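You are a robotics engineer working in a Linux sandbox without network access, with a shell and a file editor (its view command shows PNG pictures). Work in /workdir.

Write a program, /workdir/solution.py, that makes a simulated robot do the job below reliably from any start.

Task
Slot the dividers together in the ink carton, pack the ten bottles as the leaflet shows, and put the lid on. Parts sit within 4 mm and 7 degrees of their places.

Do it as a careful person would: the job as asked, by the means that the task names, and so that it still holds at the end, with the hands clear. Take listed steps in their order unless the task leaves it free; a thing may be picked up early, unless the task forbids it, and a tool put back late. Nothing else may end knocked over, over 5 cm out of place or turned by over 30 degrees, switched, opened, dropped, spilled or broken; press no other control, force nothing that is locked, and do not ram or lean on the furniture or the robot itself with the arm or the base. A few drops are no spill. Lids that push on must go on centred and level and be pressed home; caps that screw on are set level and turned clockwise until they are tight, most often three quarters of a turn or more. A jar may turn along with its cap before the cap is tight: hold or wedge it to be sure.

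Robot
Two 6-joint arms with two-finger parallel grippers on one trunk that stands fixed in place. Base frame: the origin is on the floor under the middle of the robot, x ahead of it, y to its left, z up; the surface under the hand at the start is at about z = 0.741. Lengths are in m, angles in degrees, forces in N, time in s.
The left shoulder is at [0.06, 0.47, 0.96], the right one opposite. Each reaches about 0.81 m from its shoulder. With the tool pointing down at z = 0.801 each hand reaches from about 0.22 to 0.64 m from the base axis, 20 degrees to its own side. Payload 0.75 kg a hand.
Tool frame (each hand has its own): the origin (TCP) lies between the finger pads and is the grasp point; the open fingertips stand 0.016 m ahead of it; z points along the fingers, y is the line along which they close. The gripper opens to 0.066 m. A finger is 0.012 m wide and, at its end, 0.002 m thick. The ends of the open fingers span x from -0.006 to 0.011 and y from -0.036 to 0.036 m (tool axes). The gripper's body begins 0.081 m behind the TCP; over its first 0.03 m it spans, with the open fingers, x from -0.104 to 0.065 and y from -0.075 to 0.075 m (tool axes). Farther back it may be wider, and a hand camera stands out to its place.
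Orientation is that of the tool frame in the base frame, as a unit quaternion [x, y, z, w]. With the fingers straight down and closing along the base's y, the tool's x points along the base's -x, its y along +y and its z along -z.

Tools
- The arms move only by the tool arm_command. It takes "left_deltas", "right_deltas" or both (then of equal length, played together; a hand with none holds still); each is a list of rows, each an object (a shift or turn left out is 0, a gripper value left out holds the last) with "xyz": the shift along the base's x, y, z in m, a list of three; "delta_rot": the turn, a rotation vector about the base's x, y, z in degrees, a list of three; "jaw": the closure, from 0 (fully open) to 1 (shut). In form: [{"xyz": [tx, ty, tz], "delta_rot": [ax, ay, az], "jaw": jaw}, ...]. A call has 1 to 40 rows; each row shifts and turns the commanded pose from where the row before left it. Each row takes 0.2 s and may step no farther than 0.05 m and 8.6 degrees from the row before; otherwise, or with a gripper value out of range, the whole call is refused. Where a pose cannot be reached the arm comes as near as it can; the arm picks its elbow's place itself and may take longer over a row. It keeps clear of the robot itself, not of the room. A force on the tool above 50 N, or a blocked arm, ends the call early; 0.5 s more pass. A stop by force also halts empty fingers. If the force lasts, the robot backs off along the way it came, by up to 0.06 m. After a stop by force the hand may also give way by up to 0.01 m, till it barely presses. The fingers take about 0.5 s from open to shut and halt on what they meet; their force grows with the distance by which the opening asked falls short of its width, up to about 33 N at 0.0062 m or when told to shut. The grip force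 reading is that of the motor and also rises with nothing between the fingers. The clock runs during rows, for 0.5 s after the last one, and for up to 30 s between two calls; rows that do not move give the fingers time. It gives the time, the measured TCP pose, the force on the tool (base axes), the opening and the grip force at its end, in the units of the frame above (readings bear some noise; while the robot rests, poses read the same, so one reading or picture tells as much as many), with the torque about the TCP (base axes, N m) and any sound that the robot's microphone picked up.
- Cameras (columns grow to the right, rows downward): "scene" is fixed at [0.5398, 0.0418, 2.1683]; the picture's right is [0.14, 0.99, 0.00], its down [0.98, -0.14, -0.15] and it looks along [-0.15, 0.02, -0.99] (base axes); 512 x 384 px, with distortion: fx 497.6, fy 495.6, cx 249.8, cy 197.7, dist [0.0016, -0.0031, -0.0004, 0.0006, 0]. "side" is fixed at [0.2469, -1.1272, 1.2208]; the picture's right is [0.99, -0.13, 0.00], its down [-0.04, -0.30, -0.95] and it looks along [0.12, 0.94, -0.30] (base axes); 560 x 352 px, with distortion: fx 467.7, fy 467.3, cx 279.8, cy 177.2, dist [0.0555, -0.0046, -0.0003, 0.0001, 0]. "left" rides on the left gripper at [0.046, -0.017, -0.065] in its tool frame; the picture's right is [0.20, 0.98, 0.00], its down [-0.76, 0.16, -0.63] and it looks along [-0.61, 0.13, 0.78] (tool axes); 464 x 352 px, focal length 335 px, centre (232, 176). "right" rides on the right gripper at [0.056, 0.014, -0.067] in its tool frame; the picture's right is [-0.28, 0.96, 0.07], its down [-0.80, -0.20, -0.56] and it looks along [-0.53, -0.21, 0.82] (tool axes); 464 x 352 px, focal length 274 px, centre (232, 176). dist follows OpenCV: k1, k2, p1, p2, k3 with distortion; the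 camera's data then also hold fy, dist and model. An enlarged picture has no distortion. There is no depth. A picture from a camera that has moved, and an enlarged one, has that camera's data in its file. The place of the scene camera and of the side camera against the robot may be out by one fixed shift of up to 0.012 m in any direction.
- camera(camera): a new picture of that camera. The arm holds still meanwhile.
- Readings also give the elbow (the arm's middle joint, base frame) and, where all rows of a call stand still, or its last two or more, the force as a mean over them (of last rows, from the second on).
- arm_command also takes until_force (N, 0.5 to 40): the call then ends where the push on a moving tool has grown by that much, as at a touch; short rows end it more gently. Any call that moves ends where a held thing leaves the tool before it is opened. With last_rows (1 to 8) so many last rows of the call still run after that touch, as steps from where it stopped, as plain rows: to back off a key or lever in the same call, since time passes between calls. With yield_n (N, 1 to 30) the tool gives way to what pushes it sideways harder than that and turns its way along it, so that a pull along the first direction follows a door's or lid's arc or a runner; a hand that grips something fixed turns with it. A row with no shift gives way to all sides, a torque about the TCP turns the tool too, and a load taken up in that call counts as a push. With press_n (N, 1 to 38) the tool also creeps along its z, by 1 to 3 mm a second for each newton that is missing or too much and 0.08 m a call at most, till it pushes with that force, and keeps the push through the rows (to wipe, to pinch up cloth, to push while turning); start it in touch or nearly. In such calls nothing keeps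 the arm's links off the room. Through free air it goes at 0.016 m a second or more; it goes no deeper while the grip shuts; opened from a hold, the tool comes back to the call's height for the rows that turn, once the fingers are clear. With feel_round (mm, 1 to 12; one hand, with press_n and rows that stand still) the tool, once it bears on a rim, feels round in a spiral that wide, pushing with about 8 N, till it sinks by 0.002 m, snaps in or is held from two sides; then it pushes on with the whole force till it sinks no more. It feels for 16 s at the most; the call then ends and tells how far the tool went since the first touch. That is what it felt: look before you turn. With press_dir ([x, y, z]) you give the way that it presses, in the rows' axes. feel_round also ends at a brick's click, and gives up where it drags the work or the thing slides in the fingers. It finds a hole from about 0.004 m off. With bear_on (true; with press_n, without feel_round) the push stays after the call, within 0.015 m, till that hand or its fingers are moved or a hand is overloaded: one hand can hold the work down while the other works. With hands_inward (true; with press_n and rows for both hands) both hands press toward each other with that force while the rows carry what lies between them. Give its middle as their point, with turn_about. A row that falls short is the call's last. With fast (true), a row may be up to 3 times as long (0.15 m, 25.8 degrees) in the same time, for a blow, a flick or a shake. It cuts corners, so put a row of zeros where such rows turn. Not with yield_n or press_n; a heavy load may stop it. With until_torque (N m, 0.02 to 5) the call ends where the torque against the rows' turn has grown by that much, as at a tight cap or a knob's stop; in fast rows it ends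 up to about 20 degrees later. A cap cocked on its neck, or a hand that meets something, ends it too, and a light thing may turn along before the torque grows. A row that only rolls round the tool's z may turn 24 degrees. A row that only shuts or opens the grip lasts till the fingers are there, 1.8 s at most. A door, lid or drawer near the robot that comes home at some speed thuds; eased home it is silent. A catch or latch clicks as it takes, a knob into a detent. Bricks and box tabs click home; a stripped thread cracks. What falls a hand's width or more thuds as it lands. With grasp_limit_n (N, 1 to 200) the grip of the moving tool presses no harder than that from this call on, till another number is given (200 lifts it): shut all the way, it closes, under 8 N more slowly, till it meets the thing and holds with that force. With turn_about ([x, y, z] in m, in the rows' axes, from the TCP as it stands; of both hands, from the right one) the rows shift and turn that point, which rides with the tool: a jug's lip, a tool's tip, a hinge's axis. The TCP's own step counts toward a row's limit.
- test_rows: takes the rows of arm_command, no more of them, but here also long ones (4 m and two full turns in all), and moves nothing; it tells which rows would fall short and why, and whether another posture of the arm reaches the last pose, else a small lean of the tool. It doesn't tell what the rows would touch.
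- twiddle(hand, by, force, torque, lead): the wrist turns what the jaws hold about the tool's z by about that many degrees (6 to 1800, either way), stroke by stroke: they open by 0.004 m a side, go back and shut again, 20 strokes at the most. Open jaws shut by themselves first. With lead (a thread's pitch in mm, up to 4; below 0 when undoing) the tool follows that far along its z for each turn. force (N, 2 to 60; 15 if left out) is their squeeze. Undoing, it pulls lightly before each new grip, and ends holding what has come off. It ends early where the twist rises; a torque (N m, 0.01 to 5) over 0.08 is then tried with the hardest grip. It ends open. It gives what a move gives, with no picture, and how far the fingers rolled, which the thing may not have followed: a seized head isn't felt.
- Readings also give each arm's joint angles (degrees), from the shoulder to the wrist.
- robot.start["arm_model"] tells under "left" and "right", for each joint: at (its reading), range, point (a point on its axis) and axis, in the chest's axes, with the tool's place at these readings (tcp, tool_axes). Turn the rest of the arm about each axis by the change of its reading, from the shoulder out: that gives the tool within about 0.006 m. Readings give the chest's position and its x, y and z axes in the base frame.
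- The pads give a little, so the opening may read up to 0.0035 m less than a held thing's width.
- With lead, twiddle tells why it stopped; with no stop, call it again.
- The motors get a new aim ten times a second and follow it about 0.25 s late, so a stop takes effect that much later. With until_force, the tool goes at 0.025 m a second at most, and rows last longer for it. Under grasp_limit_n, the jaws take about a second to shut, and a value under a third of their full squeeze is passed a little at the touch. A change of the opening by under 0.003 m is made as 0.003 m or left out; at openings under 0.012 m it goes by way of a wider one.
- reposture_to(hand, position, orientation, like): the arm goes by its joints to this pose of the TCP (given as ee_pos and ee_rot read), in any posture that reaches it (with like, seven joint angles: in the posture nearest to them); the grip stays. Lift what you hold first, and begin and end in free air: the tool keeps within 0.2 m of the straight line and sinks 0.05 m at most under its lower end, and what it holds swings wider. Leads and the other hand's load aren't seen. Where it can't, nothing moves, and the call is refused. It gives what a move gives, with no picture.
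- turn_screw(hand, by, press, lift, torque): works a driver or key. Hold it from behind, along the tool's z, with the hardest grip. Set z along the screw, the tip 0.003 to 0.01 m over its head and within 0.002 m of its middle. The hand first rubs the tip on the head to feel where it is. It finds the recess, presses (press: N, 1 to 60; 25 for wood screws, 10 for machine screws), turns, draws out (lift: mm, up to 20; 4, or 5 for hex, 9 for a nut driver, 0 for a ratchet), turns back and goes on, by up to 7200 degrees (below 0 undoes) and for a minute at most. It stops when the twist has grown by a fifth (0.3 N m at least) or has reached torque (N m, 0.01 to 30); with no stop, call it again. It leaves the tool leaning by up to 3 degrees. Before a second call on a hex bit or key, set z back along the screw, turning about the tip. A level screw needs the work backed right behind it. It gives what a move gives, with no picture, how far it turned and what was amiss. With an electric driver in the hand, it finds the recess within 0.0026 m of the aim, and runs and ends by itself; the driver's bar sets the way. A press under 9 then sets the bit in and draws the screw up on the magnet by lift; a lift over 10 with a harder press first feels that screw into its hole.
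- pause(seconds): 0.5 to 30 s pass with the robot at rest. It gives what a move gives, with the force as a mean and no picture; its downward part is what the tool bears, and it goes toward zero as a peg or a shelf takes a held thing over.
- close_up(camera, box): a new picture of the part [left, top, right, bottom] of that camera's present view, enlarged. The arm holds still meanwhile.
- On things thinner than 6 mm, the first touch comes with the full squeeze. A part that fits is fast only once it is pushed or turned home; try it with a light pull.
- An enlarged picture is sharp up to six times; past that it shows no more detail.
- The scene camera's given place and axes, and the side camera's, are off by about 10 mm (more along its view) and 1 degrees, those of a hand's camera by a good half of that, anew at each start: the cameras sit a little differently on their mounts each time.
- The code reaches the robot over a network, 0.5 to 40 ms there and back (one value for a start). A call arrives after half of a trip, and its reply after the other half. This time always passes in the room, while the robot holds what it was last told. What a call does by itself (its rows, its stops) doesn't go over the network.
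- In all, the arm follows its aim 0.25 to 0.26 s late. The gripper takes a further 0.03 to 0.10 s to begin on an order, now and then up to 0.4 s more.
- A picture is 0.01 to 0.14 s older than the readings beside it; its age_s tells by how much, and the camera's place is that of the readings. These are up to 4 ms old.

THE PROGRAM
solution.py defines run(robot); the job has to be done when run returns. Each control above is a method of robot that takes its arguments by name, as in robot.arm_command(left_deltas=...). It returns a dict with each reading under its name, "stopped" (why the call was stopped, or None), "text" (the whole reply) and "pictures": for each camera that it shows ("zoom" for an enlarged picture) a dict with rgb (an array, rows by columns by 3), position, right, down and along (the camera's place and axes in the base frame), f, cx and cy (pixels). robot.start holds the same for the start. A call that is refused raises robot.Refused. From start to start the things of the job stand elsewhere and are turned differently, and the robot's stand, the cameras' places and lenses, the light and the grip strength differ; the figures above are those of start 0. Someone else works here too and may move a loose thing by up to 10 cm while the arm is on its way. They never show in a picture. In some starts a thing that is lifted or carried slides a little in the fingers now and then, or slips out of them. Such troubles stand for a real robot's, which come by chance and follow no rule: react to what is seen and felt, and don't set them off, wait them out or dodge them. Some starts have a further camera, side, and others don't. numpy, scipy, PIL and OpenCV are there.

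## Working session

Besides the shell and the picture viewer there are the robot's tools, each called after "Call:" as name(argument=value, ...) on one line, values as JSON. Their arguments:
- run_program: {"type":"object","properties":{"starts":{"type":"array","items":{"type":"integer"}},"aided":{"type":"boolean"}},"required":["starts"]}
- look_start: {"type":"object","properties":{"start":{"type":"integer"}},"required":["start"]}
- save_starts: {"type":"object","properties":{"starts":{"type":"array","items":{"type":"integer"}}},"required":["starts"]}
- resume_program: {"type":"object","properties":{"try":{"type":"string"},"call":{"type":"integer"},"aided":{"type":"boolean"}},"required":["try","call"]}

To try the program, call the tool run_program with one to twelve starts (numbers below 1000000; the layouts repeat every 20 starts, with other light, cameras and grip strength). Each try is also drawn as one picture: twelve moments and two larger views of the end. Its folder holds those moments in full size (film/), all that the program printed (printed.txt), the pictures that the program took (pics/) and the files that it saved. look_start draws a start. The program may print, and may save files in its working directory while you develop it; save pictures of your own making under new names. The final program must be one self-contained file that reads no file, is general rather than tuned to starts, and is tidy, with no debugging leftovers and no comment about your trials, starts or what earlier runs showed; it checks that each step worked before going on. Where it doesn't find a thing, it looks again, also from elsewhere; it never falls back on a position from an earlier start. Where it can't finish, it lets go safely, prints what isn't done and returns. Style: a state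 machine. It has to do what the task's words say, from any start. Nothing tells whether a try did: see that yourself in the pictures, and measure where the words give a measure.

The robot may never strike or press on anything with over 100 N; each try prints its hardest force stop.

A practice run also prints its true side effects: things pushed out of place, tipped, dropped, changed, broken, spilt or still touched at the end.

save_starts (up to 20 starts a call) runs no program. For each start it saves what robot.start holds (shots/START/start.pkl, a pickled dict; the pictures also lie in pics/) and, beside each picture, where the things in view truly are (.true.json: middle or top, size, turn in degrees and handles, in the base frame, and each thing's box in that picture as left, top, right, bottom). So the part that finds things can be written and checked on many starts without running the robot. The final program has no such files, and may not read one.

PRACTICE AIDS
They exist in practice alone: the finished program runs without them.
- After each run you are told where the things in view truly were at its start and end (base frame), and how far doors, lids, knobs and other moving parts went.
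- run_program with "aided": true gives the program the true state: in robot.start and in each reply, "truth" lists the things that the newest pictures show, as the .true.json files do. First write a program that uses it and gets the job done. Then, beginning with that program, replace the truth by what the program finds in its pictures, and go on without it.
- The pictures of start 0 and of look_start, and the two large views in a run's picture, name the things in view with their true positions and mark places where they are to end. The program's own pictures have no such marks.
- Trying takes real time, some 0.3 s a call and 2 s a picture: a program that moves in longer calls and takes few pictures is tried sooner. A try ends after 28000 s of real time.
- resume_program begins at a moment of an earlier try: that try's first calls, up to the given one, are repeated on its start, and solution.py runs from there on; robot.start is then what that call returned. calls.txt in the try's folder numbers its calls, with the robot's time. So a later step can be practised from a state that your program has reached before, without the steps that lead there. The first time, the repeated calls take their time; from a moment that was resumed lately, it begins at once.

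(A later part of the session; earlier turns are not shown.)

Call:
run_program(starts=[880,881,882,883,884,885,886,887,888,889])

```text
start 880: the program ran to its end; ended at 799 s after 564 calls; force stops 0; side effects: none; picture: runs/051_start880/film.png
truly, at the start (base frame, m): ink carton middle [0.364, 0.111, 0.773], turned 127.0 degrees; long divider middle [0.363, 0.404, 0.778], turned 99.0 degrees; short divider middle [0.223, 0.381, 0.778], turned 99.0 degrees; short divider middle [0.254, 0.407, 0.778], turned 100.0 degrees; short divider middle [0.293, 0.392, 0.778], turned 99.0 degrees; short divider middle [0.328, 0.398, 0.778], turned 99.0 degrees; ink bottle middle [0.543, 0.066, 0.784], turned -74.0 degrees; ink bottle middle [0.256, -0.331, 0.784], turned 19.0 degrees; ink bottle middle [0.332, -0.07, 0.784], turned -104.0 degrees; ink bottle middle [0.424, -0.113, 0.784], turned -79.0 degrees; ink bottle middle [0.53, -0.238, 0.784], turned 69.0 degrees; ink bottle middle [0.437, -0.214, 0.784], turned -76.0 degrees; ink bottle middle [0.534, -0.125, 0.784], turned -100.0 degrees; ink bottle middle [0.355, -0.122, 0.784], turned -165.0 degrees; ink bottle middle [0.252, -0.251, 0.784], turned -95.0 degrees; ink bottle middle [0.382, -0.339, 0.784], turned -117.0 degrees
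truly, at the end (base frame, m): ink carton middle [0.336, 0.024, 0.773], turned -150.0 degrees; long divider middle [0.337, 0.024, 0.774], turned -150.0 degrees; short divider middle [0.355, 0.035, 0.774], turned -62.0 degrees; short divider middle [0.318, 0.013, 0.774], turned 120.0 degrees; short divider middle [0.281, -0.009, 0.774], turned 120.0 degrees; short divider middle [0.393, 0.056, 0.774], turned 120.0 degrees; ink bottle middle [0.401, 0.085, 0.787], turned -54.0 degrees; ink bottle middle [0.364, 0.066, 0.787], turned -31.0 degrees; ink bottle middle [0.348, 0.005, 0.787], turned -84.0 degrees; ink bottle middle [0.311, -0.017, 0.787], turned -49.0 degrees; ink bottle middle [0.289, 0.021, 0.787], turned 98.0 degrees; ink bottle middle [0.385, 0.025, 0.787], turned -27.0 degrees; ink bottle middle [0.424, 0.049, 0.787], turned -71.0 degrees; ink bottle middle [0.326, 0.043, 0.787], turned -155.0 degrees; ink bottle middle [0.272, -0.039, 0.787], turned -76.0 degrees; ink bottle middle [0.25, 0.0, 0.787], turned -67.0 degrees
The carton is packed and its lid is on.

start 881: the program ran to its end; ended at 902 s after 615 calls; force stops 0; side effects: none; picture: runs/051_start881/film.png
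truly, at the start (base frame, m): ink carton middle [0.481, 0.105, 0.76], turned 44.0 degrees; long divider middle [0.494, 0.354, 0.765], turned -96.0 degrees; short divider middle [0.359, 0.37, 0.765], turned 84.0 degrees; short divider middle [0.393, 0.366, 0.765], turned 84.0 degrees; short divider middle [0.427, 0.362, 0.765], turned 84.0 degrees; short divider middle [0.461, 0.358, 0.765], turned 84.0 degrees; ink bottle middle [0.434, -0.041, 0.771], turned -58.0 degrees; ink bottle middle [0.467, -0.173, 0.771], turned -138.0 degrees; ink bottle middle [0.636, -0.056, 0.771], turned -37.0 degrees; ink bottle middle [0.335, 0.191, 0.771], turned -95.0 degrees; ink bottle middle [0.547, -0.412, 0.771], turned 179.0 degrees; ink bottle middle [0.341, 0.009, 0.771], turned 54.0 degrees; ink bottle middle [0.521, -0.023, 0.771], turned -75.0 degrees; ink bottle middle [0.609, -0.29, 0.771], turned 94.0 degrees; ink bottle middle [0.634, 0.219, 0.771], turned -69.0 degrees; ink bottle middle [0.394, -0.204, 0.771], turned -35.0 degrees
truly, at the end (base frame, m): ink carton middle [0.335, 0.042, 0.76], turned -89.0 degrees; long divider middle [0.335, 0.041, 0.761], turned -90.0 degrees; short divider middle [0.335, 0.021, 0.761], turned -180.0 degrees; short divider middle [0.335, 0.062, 0.761], turned -179.0 degrees; short divider middle [0.336, -0.021, 0.761], turned -179.0 degrees; short divider middle [0.335, 0.104, 0.761], turned -180.0 degrees; ink bottle middle [0.356, 0.127, 0.775], turned -57.0 degrees; ink bottle middle [0.312, 0.083, 0.775], turned -147.0 degrees; ink bottle middle [0.314, 0.041, 0.775], turned -7.0 degrees; ink bottle middle [0.355, -0.041, 0.775], turned -116.0 degrees; ink bottle middle [0.358, 0.0, 0.775], turned -140.0 degrees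; ink bottle middle [0.357, 0.084, 0.775], turned -5.0 degrees; ink bottle middle [0.314, 0.127, 0.775], turned -76.0 degrees; ink bottle middle [0.357, 0.043, 0.775], turned 125.0 degrees; ink bottle middle [0.316, -0.042, 0.775], turned -98.0 degrees; ink bottle middle [0.316, 0.0, 0.775], turned -35.0 degrees
Setback: the carton is not where it should be.
The carton is packed and its lid is on.

start 882: the program ran to its end; ended at 907 s after 616 calls; force stops 0; side effects: none; picture: runs/051_start882/film.png
truly, at the start (base frame, m): ink carton middle [0.409, 0.069, 0.774], turned -111.0 degrees; long divider middle [0.37, 0.396, 0.779], turned 113.0 degrees; short divider middle [0.238, 0.34, 0.779], turned 112.0 degrees; short divider middle [0.271, 0.354, 0.779], turned 113.0 degrees; short divider middle [0.304, 0.368, 0.779], turned 113.0 degrees; short divider middle [0.337, 0.382, 0.779], turned 113.0 degrees; ink bottle middle [0.412, -0.17, 0.785], turned -10.0 degrees; ink bottle middle [0.475, -0.305, 0.785], turned -176.0 degrees; ink bottle middle [0.267, -0.402, 0.785], turned 58.0 degrees; ink bottle middle [0.252, -0.115, 0.785], turned -37.0 degrees; ink bottle middle [0.249, 0.149, 0.785], turned 111.0 degrees; ink bottle middle [0.349, -0.146, 0.785], turned 51.0 degrees; ink bottle middle [0.494, -0.051, 0.785], turned 115.0 degrees; ink bottle middle [0.3, 0.047, 0.785], turned 96.0 degrees; ink bottle middle [0.291, -0.258, 0.785], turned 119.0 degrees; ink bottle middle [0.221, 0.032, 0.785], turned -168.0 degrees
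truly, at the end (base frame, m): ink carton middle [0.358, 0.009, 0.774], turned 30.0 degrees; long divider middle [0.358, 0.009, 0.775], turned -150.0 degrees; short divider middle [0.377, 0.02, 0.775], turned 121.0 degrees; short divider middle [0.339, -0.002, 0.775], turned 120.0 degrees; short divider middle [0.301, -0.024, 0.775], turned 120.0 degrees; short divider middle [0.415, 0.042, 0.775], turned 119.0 degrees; ink bottle middle [0.407, 0.014, 0.789], turned 31.0 degrees; ink bottle middle [0.386, 0.05, 0.789], turned -106.0 degrees; ink bottle middle [0.369, -0.009, 0.789], turned 128.0 degrees; ink bottle middle [0.309, 0.008, 0.789], turned -26.0 degrees; ink bottle middle [0.293, -0.055, 0.789], turned 102.0 degrees; ink bottle middle [0.424, 0.071, 0.789], turned 101.0 degrees; ink bottle middle [0.444, 0.035, 0.789], turned 146.0 degrees; ink bottle middle [0.348, 0.028, 0.789], turned 97.0 degrees; ink bottle middle [0.331, -0.032, 0.789], turned 159.0 degrees; ink bottle middle [0.271, -0.015, 0.789], turned 163.0 degrees
The carton is packed and its lid is on.

start 883: the program ran to its end; ended at 825 s after 587 calls; force stops 0; side effects: none; picture: runs/051_start883/film.png
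truly, at the start (base frame, m): ink carton middle [0.377, -0.018, 0.764], turned -6.0 degrees; long divider middle [0.379, 0.218, 0.769], turned 83.0 degrees; short divider middle [0.241, 0.236, 0.769], turned 83.0 degrees; short divider middle [0.276, 0.231, 0.769], turned -96.0 degrees; short divider middle [0.31, 0.227, 0.769], turned 83.0 degrees; short divider middle [0.345, 0.222, 0.769], turned 83.0 degrees; ink bottle middle [0.259, -0.138, 0.775], turned -127.0 degrees; ink bottle middle [0.375, -0.141, 0.775], turned 167.0 degrees; ink bottle middle [0.362, -0.435, 0.775], turned 126.0 degrees; ink bottle middle [0.281, 0.083, 0.775], turned -115.0 degrees; ink bottle middle [0.405, -0.251, 0.775], turned 135.0 degrees; ink bottle middle [0.528, -0.253, 0.775], turned 90.0 degrees; ink bottle middle [0.311, -0.424, 0.775], turned -48.0 degrees; ink bottle middle [0.249, -0.311, 0.775], turned 18.0 degrees; ink bottle middle [0.325, -0.187, 0.775], turned -143.0 degrees; ink bottle middle [0.461, -0.105, 0.775], turned -97.0 degrees
truly, at the end (base frame, m): ink carton middle [0.322, -0.002, 0.764], turned 30.0 degrees; long divider middle [0.323, -0.002, 0.765], turned -150.0 degrees; short divider middle [0.305, -0.013, 0.765], turned 122.0 degrees; short divider middle [0.341, 0.008, 0.765], turned -60.0 degrees; short divider middle [0.267, -0.034, 0.765], turned 120.0 degrees; short divider middle [0.378, 0.03, 0.765], turned 121.0 degrees; ink bottle middle [0.386, 0.06, 0.779], turned -77.0 degrees; ink bottle middle [0.348, 0.038, 0.779], turned -171.0 degrees; ink bottle middle [0.334, -0.02, 0.779], turned -164.0 degrees; ink bottle middle [0.26, -0.063, 0.779], turned -114.0 degrees; ink bottle middle [0.296, -0.043, 0.779], turned -175.0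 degrees; ink bottle middle [0.408, 0.023, 0.779], turned 140.0 degrees; ink bottle middle [0.369, 0.001, 0.779], turned 3.0 degrees; ink bottle middle [0.311, 0.015, 0.779], turned 59.0 degrees; ink bottle middle [0.238, -0.026, 0.779], turned -123.0 degrees; ink bottle middle [0.275, -0.004, 0.779], turned -76.0 degrees
The carton is packed and its lid is on.

start 884: the program ran to its end; ended at 932 s after 643 calls; force stops 0; side effects: none; picture: runs/051_start884/film.png
truly, at the start (base frame, m): ink carton middle [0.466, 0.138, 0.761], turned 83.0 degrees; long divider middle [0.372, 0.425, 0.765], turned -98.0 degrees; short divider middle [0.237, 0.447, 0.765], turned -99.0 degrees; short divider middle [0.271, 0.441, 0.765], turned 81.0 degrees; short divider middle [0.304, 0.436, 0.765], turned 81.0 degrees; short divider middle [0.338, 0.431, 0.765], turned 81.0 degrees; ink bottle middle [0.285, 0.203, 0.771], turned 129.0 degrees; ink bottle middle [0.589, -0.183, 0.771], turned 160.0 degrees; ink bottle middle [0.425, -0.05, 0.771], turned 33.0 degrees; ink bottle middle [0.491, -0.238, 0.771], turned -37.0 degrees; ink bottle middle [0.505, -0.186, 0.771], turned 59.0 degrees; ink bottle middle [0.327, 0.089, 0.771], turned -109.0 degrees; ink bottle middle [0.404, -0.371, 0.771], turned 117.0 degrees; ink bottle middle [0.378, -0.204, 0.771], turned 103.0 degrees; ink bottle middle [0.319, -0.038, 0.771], turned -171.0 degrees; ink bottle middle [0.527, -0.047, 0.771], turned 85.0 degrees
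truly, at the end (base frame, m): ink carton middle [0.365, 0.021, 0.761], turned 30.0 degrees; long divider middle [0.365, 0.021, 0.762], turned 30.0 degrees; short divider middle [0.347, 0.01, 0.762], turned 120.0 degrees; short divider middle [0.384, 0.031, 0.762], turned 119.0 degrees; short divider middle [0.311, -0.01, 0.762], turned 120.0 degrees; short divider middle [0.419, 0.052, 0.762], turned 120.0 degrees; ink bottle middle [0.426, 0.079, 0.775], turned 149.0 degrees; ink bottle middle [0.411, 0.025, 0.775], turned -151.0 degrees; ink bottle middle [0.357, 0.04, 0.775], turned 58.0 degrees; ink bottle middle [0.34, -0.017, 0.775], turned 13.0 degrees; ink bottle middle [0.319, 0.019, 0.775], turned 90.0 degrees; ink bottle middle [0.448, 0.043, 0.775], turned -69.0 degrees; ink bottle middle [0.391, 0.06, 0.775], turned 117.0 degrees; ink bottle middle [0.377, 0.003, 0.775], turned 133.0 degrees; ink bottle middle [0.282, -0.002, 0.775], turned -171.0 degrees; ink bottle middle [0.304, -0.038, 0.775], turned 116.0 degrees
The carton is packed and its lid is on.

start 885: the program ran to its end; ended at 1014 s after 719 calls; force stops 0; side effects: none; picture: runs/051_start885/film.png
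truly, at the start (base frame, m): ink carton middle [0.508, 0.197, 0.763], turned -3.0 degrees; long divider middle [0.458, 0.456, 0.768], turned 64.0 degrees; short divider middle [0.331, 0.517, 0.768], turned -116.0 degrees; short divider middle [0.363, 0.502, 0.768], turned 64.0 degrees; short divider middle [0.395, 0.487, 0.768], turned 64.0 degrees; short divider middle [0.426, 0.471, 0.768], turned 64.0 degrees; ink bottle middle [0.461, -0.198, 0.774], turned 30.0 degrees; ink bottle middle [0.634, 0.015, 0.774], turned -45.0 degrees; ink bottle middle [0.667, -0.182, 0.774], turned -175.0 degrees; ink bottle middle [0.451, -0.346, 0.774], turned -56.0 degrees; ink bottle middle [0.345, 0.164, 0.774], turned -137.0 degrees; ink bottle middle [0.66, -0.05, 0.774], turned 163.0 degrees; ink bottle middle [0.457, 0.029, 0.774], turned -50.0 degrees; ink bottle middle [0.372, -0.172, 0.774], turned 91.0 degrees; ink bottle middle [0.375, -0.009, 0.774], turned 94.0 degrees; ink bottle middle [0.362, -0.226, 0.774], turned -152.0 degrees
truly, at the end (base frame, m): ink carton middle [0.433, 0.114, 0.763], turned 29.0 degrees; long divider middle [0.434, 0.114, 0.764], turned 30.0 degrees; short divider middle [0.452, 0.125, 0.764], turned 119.0 degrees; short divider middle [0.414, 0.104, 0.764], turned -63.0 degrees; short divider middle [0.377, 0.083, 0.764], turned -61.0 degrees; short divider middle [0.49, 0.146, 0.764], turned -61.0 degrees; ink bottle middle [0.461, 0.155, 0.777], turned -160.0 degrees; ink bottle middle [0.5, 0.176, 0.777], turned -114.0 degrees; ink bottle middle [0.444, 0.097, 0.777], turned -135.0 degrees; ink bottle middle [0.37, 0.055, 0.777], turned 4.0 degrees; ink bottle middle [0.386, 0.111, 0.777], turned -147.0 degrees; ink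 bottle middle [0.482, 0.116, 0.777], turned -147.0 degrees; ink bottle middle [0.519, 0.138, 0.777], turned -21.0 degrees; ink bottle middle [0.423, 0.133, 0.777], turned 50.0 degrees; ink bottle middle [0.406, 0.074, 0.777], turned 144.0 degrees; ink bottle middle [0.346, 0.093, 0.777], turned -63.0 degrees
The carton is packed and its lid is on.

start 886: the program ran to its end; ended at 864 s after 625 calls; force stops 0; side effects: none; picture: runs/051_start886/film.png
truly, at the start (base frame, m): ink carton middle [0.437, 0.095, 0.766], turned 130.0 degrees; long divider middle [0.47, 0.339, 0.771], turned 100.0 degrees; short divider middle [0.338, 0.315, 0.771], turned 100.0 degrees; short divider middle [0.371, 0.321, 0.771], turned 100.0 degrees; short divider middle [0.404, 0.327, 0.771], turned 100.0 degrees; short divider middle [0.437, 0.333, 0.771], turned 100.0 degrees; ink bottle middle [0.39, -0.395, 0.776], turned 27.0 degrees; ink bottle middle [0.568, 0.079, 0.776], turned 12.0 degrees; ink bottle middle [0.598, -0.14, 0.776], turned 155.0 degrees; ink bottle middle [0.302, -0.357, 0.776], turned -35.0 degrees; ink bottle middle [0.643, -0.043, 0.776], turned -110.0 degrees; ink bottle middle [0.365, -0.141, 0.776], turned 174.0 degrees; ink bottle middle [0.416, -0.279, 0.776], turned 171.0 degrees; ink bottle middle [0.573, -0.344, 0.776], turned -89.0 degrees; ink bottle middle [0.537, -0.136, 0.776], turned -166.0 degrees; ink bottle middle [0.526, -0.057, 0.776], turned -144.0 degrees
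truly, at the end (base frame, m): ink carton middle [0.352, 0.065, 0.766], turned 90.0 degrees; long divider middle [0.353, 0.065, 0.767], turned 90.0 degrees; short divider middle [0.353, 0.086, 0.767], turned -176.0 degrees; short divider middle [0.353, 0.045, 0.767], turned -180.0 degrees; short divider middle [0.353, 0.005, 0.767], turned 180.0 degrees; short divider middle [0.353, 0.126, 0.767], turned 180.0 degrees; ink bottle middle [0.374, 0.107, 0.78], turned -64.0 degrees; ink bottle middle [0.374, 0.146, 0.78], turned 2.0 degrees; ink bottle middle [0.332, 0.065, 0.78], turned 176.0 degrees; ink bottle middle [0.333, 0.026, 0.78], turned -25.0 degrees; ink bottle middle [0.333, -0.016, 0.78], turned -10.0 degrees; ink bottle middle [0.332, 0.149, 0.78], turned -76.0 degrees; ink bottle middle [0.333, 0.106, 0.78], turned 138.0 degrees; ink bottle middle [0.375, 0.066, 0.78], turned -59.0 degrees; ink bottle middle [0.374, 0.025, 0.78], turned -156.0 degrees; ink bottle middle [0.374, -0.015, 0.78], turned -134.0 degrees
The carton is packed and its lid is on.

start 887: the program ran to its end; ended at 858 s after 576 calls; force stops 0; side effects: none; picture: runs/051_start887/film.png
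truly, at the start (base frame, m): ink carton middle [0.384, 0.141, 0.779], turned -176.0 degrees; long divider middle [0.392, 0.364, 0.784], turned 95.0 degrees; short divider middle [0.253, 0.353, 0.784], turned -85.0 degrees; short divider middle [0.288, 0.356, 0.784], turned 95.0 degrees; short divider middle [0.323, 0.359, 0.784], turned 95.0 degrees; short divider middle [0.358, 0.361, 0.784], turned 95.0 degrees; ink bottle middle [0.601, -0.27, 0.79], turned 102.0 degrees; ink bottle middle [0.472, 0.0, 0.79], turned -147.0 degrees; ink bottle middle [0.472, 0.065, 0.79], turned -117.0 degrees; ink bottle middle [0.321, -0.075, 0.79], turned 113.0 degrees; ink bottle middle [0.453, -0.174, 0.79], turned -71.0 degrees; ink bottle middle [0.42, -0.086, 0.79], turned -148.0 degrees; ink bottle middle [0.448, -0.339, 0.79], turned -113.0 degrees; ink bottle middle [0.426, -0.46, 0.79], turned -124.0 degrees; ink bottle middle [0.33, -0.295, 0.79], turned -139.0 degrees; ink bottle middle [0.573, -0.164, 0.79], turned -62.0 degrees
truly, at the end (base frame, m): ink carton middle [0.311, 0.056, 0.779], turned 90.0 degrees; long divider middle [0.312, 0.056, 0.78], turned 90.0 degrees; short divider middle [0.312, 0.035, 0.78], turned 1.0 degrees; short divider middle [0.311, 0.077, 0.78], turned 180.0 degrees; short divider middle [0.312, -0.008, 0.78], turned -179.0 degrees; short divider middle [0.312, 0.12, 0.78], turned -179.0 degrees; ink bottle middle [0.289, 0.141, 0.793], turned 101.0 degrees; ink bottle middle [0.333, 0.14, 0.793], turned -147.0 degrees; ink bottle middle [0.334, 0.056, 0.793], turned -127.0 degrees; ink bottle middle [0.29, 0.012, 0.793], turned 103.0 degrees; ink bottle middle [0.333, 0.013, 0.793], turned -60.0 degrees; ink bottle middle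 [0.291, 0.1, 0.793], turned -170.0 degrees; ink bottle middle [0.333, 0.099, 0.793], turned -103.0 degrees; ink bottle middle [0.292, 0.058, 0.793], turned -104.0 degrees; ink bottle middle [0.288, -0.031, 0.793], turned -49.0 degrees; ink bottle middle [0.332, -0.031, 0.793], turned -42.0 degrees
The carton is packed and its lid is on.

start 888: the program ran to its end; ended at 907 s after 639 calls; force stops 0; side effects: none; picture: runs/051_start888/film.png
truly, at the start (base frame, m): ink carton middle [0.546, 0.006, 0.768], turned -94.0 degrees; long divider middle [0.44, 0.219, 0.773], turned 60.0 degrees; short divider middle [0.316, 0.289, 0.773], turned -120.0 degrees; short divider middle [0.347, 0.272, 0.773], turned 60.0 degrees; short divider middle [0.378, 0.254, 0.773], turned 60.0 degrees; short divider middle [0.409, 0.236, 0.773], turned 60.0 degrees; ink bottle middle [0.553, -0.271, 0.779], turned 39.0 degrees; ink bottle middle [0.428, -0.035, 0.779], turned 11.0 degrees; ink bottle middle [0.302, -0.118, 0.779], turned 88.0 degrees; ink bottle middle [0.349, -0.259, 0.779], turned 169.0 degrees; ink bottle middle [0.394, 0.043, 0.779], turned 178.0 degrees; ink bottle middle [0.479, -0.161, 0.779], turned 81.0 degrees; ink bottle middle [0.328, -0.003, 0.779], turned 77.0 degrees; ink bottle middle [0.423, -0.259, 0.779], turned -161.0 degrees; ink bottle middle [0.416, -0.183, 0.779], turned -150.0 degrees; ink bottle middle [0.431, -0.114, 0.779], turned -29.0 degrees
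truly, at the end (base frame, m): ink carton middle [0.318, 0.046, 0.768], turned -89.0 degrees; long divider middle [0.318, 0.046, 0.769], turned 91.0 degrees; short divider middle [0.318, 0.068, 0.769], turned 1.0 degrees; short divider middle [0.319, 0.025, 0.769], turned -178.0 degrees; short divider middle [0.319, -0.02, 0.769], turned -179.0 degrees; short divider middle [0.317, 0.112, 0.769], turned -179.0 degrees; ink bottle middle [0.295, 0.133, 0.783], turned 39.0 degrees; ink bottle middle [0.339, 0.133, 0.783], turned 12.0 degrees; ink bottle middle [0.297, 0.046, 0.783], turned 70.0 degrees; ink bottle middle [0.298, -0.041, 0.783], turned 179.0 degrees; ink bottle middle [0.341, 0.002, 0.783], turned -178.0 degrees; ink bottle middle [0.296, 0.09, 0.783], turned 82.0 degrees; ink bottle middle [0.34, 0.09, 0.783], turned 18.0 degrees; ink bottle middle [0.341, 0.047, 0.783], turned -151.0 degrees; ink bottle middle [0.297, 0.002, 0.783], turned -150.0 degrees; ink bottle middle [0.343, -0.041, 0.783], turned -13.0 degrees
Setback: the right arm stopped: stopped in row 1 (right hand): the held thing left the tool; the commanded pose is now the measured one.
Setback: the lid is not in the fingers.
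The carton is packed and its lid is on.

start 889: the program ran to its end; ended at 885 s after 601 calls; force stops 0; side effects: none; picture: runs/051_start889/film.png
truly, at the start (base frame, m): ink carton middle [0.401, 0.13, 0.767], turned -6.0 degrees; long divider middle [0.467, 0.289, 0.772], turned 78.0 degrees; short divider middle [0.333, 0.316, 0.772], turned 79.0 degrees; short divider middle [0.366, 0.309, 0.772], turned 79.0 degrees; short divider middle [0.4, 0.302, 0.772], turned 79.0 degrees; short divider middle [0.433, 0.295, 0.772], turned 79.0 degrees; ink bottle middle [0.318, -0.184, 0.777], turned 2.0 degrees; ink bottle middle [0.268, -0.272, 0.777], turned -175.0 degrees; ink bottle middle [0.551, 0.083, 0.777], turned 23.0 degrees; ink bottle middle [0.321, -0.054, 0.777], turned 152.0 degrees; ink bottle middle [0.486, -0.279, 0.777], turned 44.0 degrees; ink bottle middle [0.257, -0.14, 0.777], turned 68.0 degrees; ink bottle middle [0.427, -0.145, 0.777], turned -149.0 degrees; ink bottle middle [0.414, 0.017, 0.777], turned 34.0 degrees; ink bottle middle [0.259, -0.219, 0.777], turned 87.0 degrees; ink bottle middle [0.263, 0.018, 0.777], turned 5.0 degrees
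truly, at the end (base frame, m): ink carton middle [0.307, 0.038, 0.767], turned -89.0 degrees; long divider middle [0.308, 0.037, 0.768], turned 91.0 degrees; short divider middle [0.308, 0.016, 0.768], turned -179.0 degrees; short divider middle [0.308, 0.058, 0.768], turned -180.0 degrees; short divider middle [0.308, -0.025, 0.768], turned -178.0 degrees; short divider middle [0.307, 0.1, 0.768], turned -178.0 degrees; ink bottle middle [0.286, 0.079, 0.781], turned -7.0 degrees; ink bottle middle [0.329, 0.081, 0.781], turned 115.0 degrees; ink bottle middle [0.287, 0.038, 0.781], turned 15.0 degrees; ink bottle middle [0.286, -0.004, 0.781], turned 141.0 degrees; ink bottle middle [0.33, -0.004, 0.781], turned 65.0 degrees; ink bottle middle [0.326, 0.122, 0.781], turned 19.0 degrees; ink bottle middle [0.284, 0.123, 0.781], turned -161.0 degrees; ink bottle middle [0.329, 0.038, 0.781], turned 34.0 degrees; ink bottle middle [0.288, -0.045, 0.781], turned 87.0 degrees; ink bottle middle [0.329, -0.045, 0.781], turned -4.0 degrees
The carton is packed and its lid is on.
```

```bash
cd /workdir && cmp solution.py dev/main.py && echo same; ls runs | tail -15; ls runs/051_start880; ls runs/051_start880/film; cat dev/endoff.py; cat mont.py
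```

```text
same
049_start853
049_start871
049_start873
050_start865
050_start879
051_start880
051_start881
051_start882
051_start883
051_start884
051_start885
051_start886
051_start887
051_start888
051_start889
calls.txt
film
film.png
pics
printed.txt
solution.py
00_0s.png
01_40s.png
02_74s.png
03_122s.png
04_157s.png
05_200s.png
06_264s.png
07_332s.png
08_410s.png
09_542s.png
10_670s.png
11_799s.png
"""endoff.py < text: per line 'start: cx cy yaw | 5 x (x y yaw) | 10 x (x y)' in mm"""
import sys,numpy as np
np.set_printoptions(precision=1,suppress=True,linewidth=200)
for l in sys.stdin:
    if ':' not in l: continue
    n,r=l.split(':'); c,d,b=[np.array(x.split(),float) for x in r.split('|')]; d=d.reshape(-1,3); b=b.reshape(-1,2)
    a=np.radians(c[2]); R=np.array([[np.cos(a),np.sin(a)],[-np.sin(a),np.cos(a)]])
    D=(d[:,:2]-c[:2])@R.T; B=(b-c[:2])@R.T; k=np.floor(D[1:,0]/43)+.5; p=k@D[1:,0]/(k@k)
    D[1:,0]-=k*p; kb=np.round(B[:,0]/p); B[:,0]-=kb*p; cells={(x,y>0) for x,y in zip(kb,B[:,1])}; B[:,1]-=np.sign(B[:,1])*21.8*p/43.35
    print(n,'pitch %.1f'%p,'cells',len(cells),'div %.1f'%np.hypot(*D.T).max(),'yaw',(d[:,2]-c[2]+45)%90-45,'bottles',np.sort(np.hypot(*B.T))[::-1][:5],B[np.hypot(*B.T).argmax()])
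import sys,cv2,numpy as np,os
def mont(files,out,cols=3,w=640,h=480):
    ims=[]
    for f in files:
        im=cv2.imread(f) if isinstance(f,str) else f
        s=min(w/im.shape[1],h/im.shape[0])
        im=cv2.resize(im,None,fx=s,fy=s,interpolation=cv2.INTER_CUBIC if s>1 else cv2.INTER_AREA)
        c=np.zeros((h,w,3),np.uint8); c[:im.shape[0],:im.shape[1]]=im[:h,:w]
        if isinstance(f,str): cv2.putText(c,os.path.basename(f)[:-4],(4,16),0,0.5,(0,255,255),1)
        ims.append(c)
    while len(ims)%cols: ims.append(ims[0]*0)
    cv2.imwrite(out,np.vstack([np.hstack(ims[i:i+cols]) for i in range(0,len(ims),cols)]))
if __name__=='__main__':
    cols=int(sys.argv[1]); w=int(sys.argv[2])
    mont(sys.argv[3:],'v/m.png',cols,w,int(w*0.76))
```

```bash
cd /workdir && python3 mont.py 4 450 runs/051_start88*/film/11_*.png; tail -n 5 runs/051_start88*/printed.txt; tail -3 runs/051_start880/calls.txt
```

```text
==> runs/051_start880/printed.txt <==
The carton is packed and its lid is on.

==> runs/051_start881/printed.txt <==
Setback: the carton is not where it should be.
The carton is packed and its lid is on.

==> runs/051_start882/printed.txt <==
The carton is packed and its lid is on.

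==> runs/051_start883/printed.txt <==
The carton is packed and its lid is on.

==> runs/051_start884/printed.txt <==
The carton is packed and its lid is on.

==> runs/051_start885/printed.txt <==
The carton is packed and its lid is on.

==> runs/051_start886/printed.txt <==
The carton is packed and its lid is on.

==> runs/051_start887/printed.txt <==
The carton is packed and its lid is on.

==> runs/051_start888/printed.txt <==
Setback: the right arm stopped: stopped in row 1 (right hand): the held thing left the tool; the commanded pose is now the measured one.
Setback: the lid is not in the fingers.
The carton is packed and its lid is on.

==> runs/051_start889/printed.txt <==
The carton is packed and its lid is on.
562 792.3 s arm_command
563 792.3 s close_up
564 798.5 s arm_command
```

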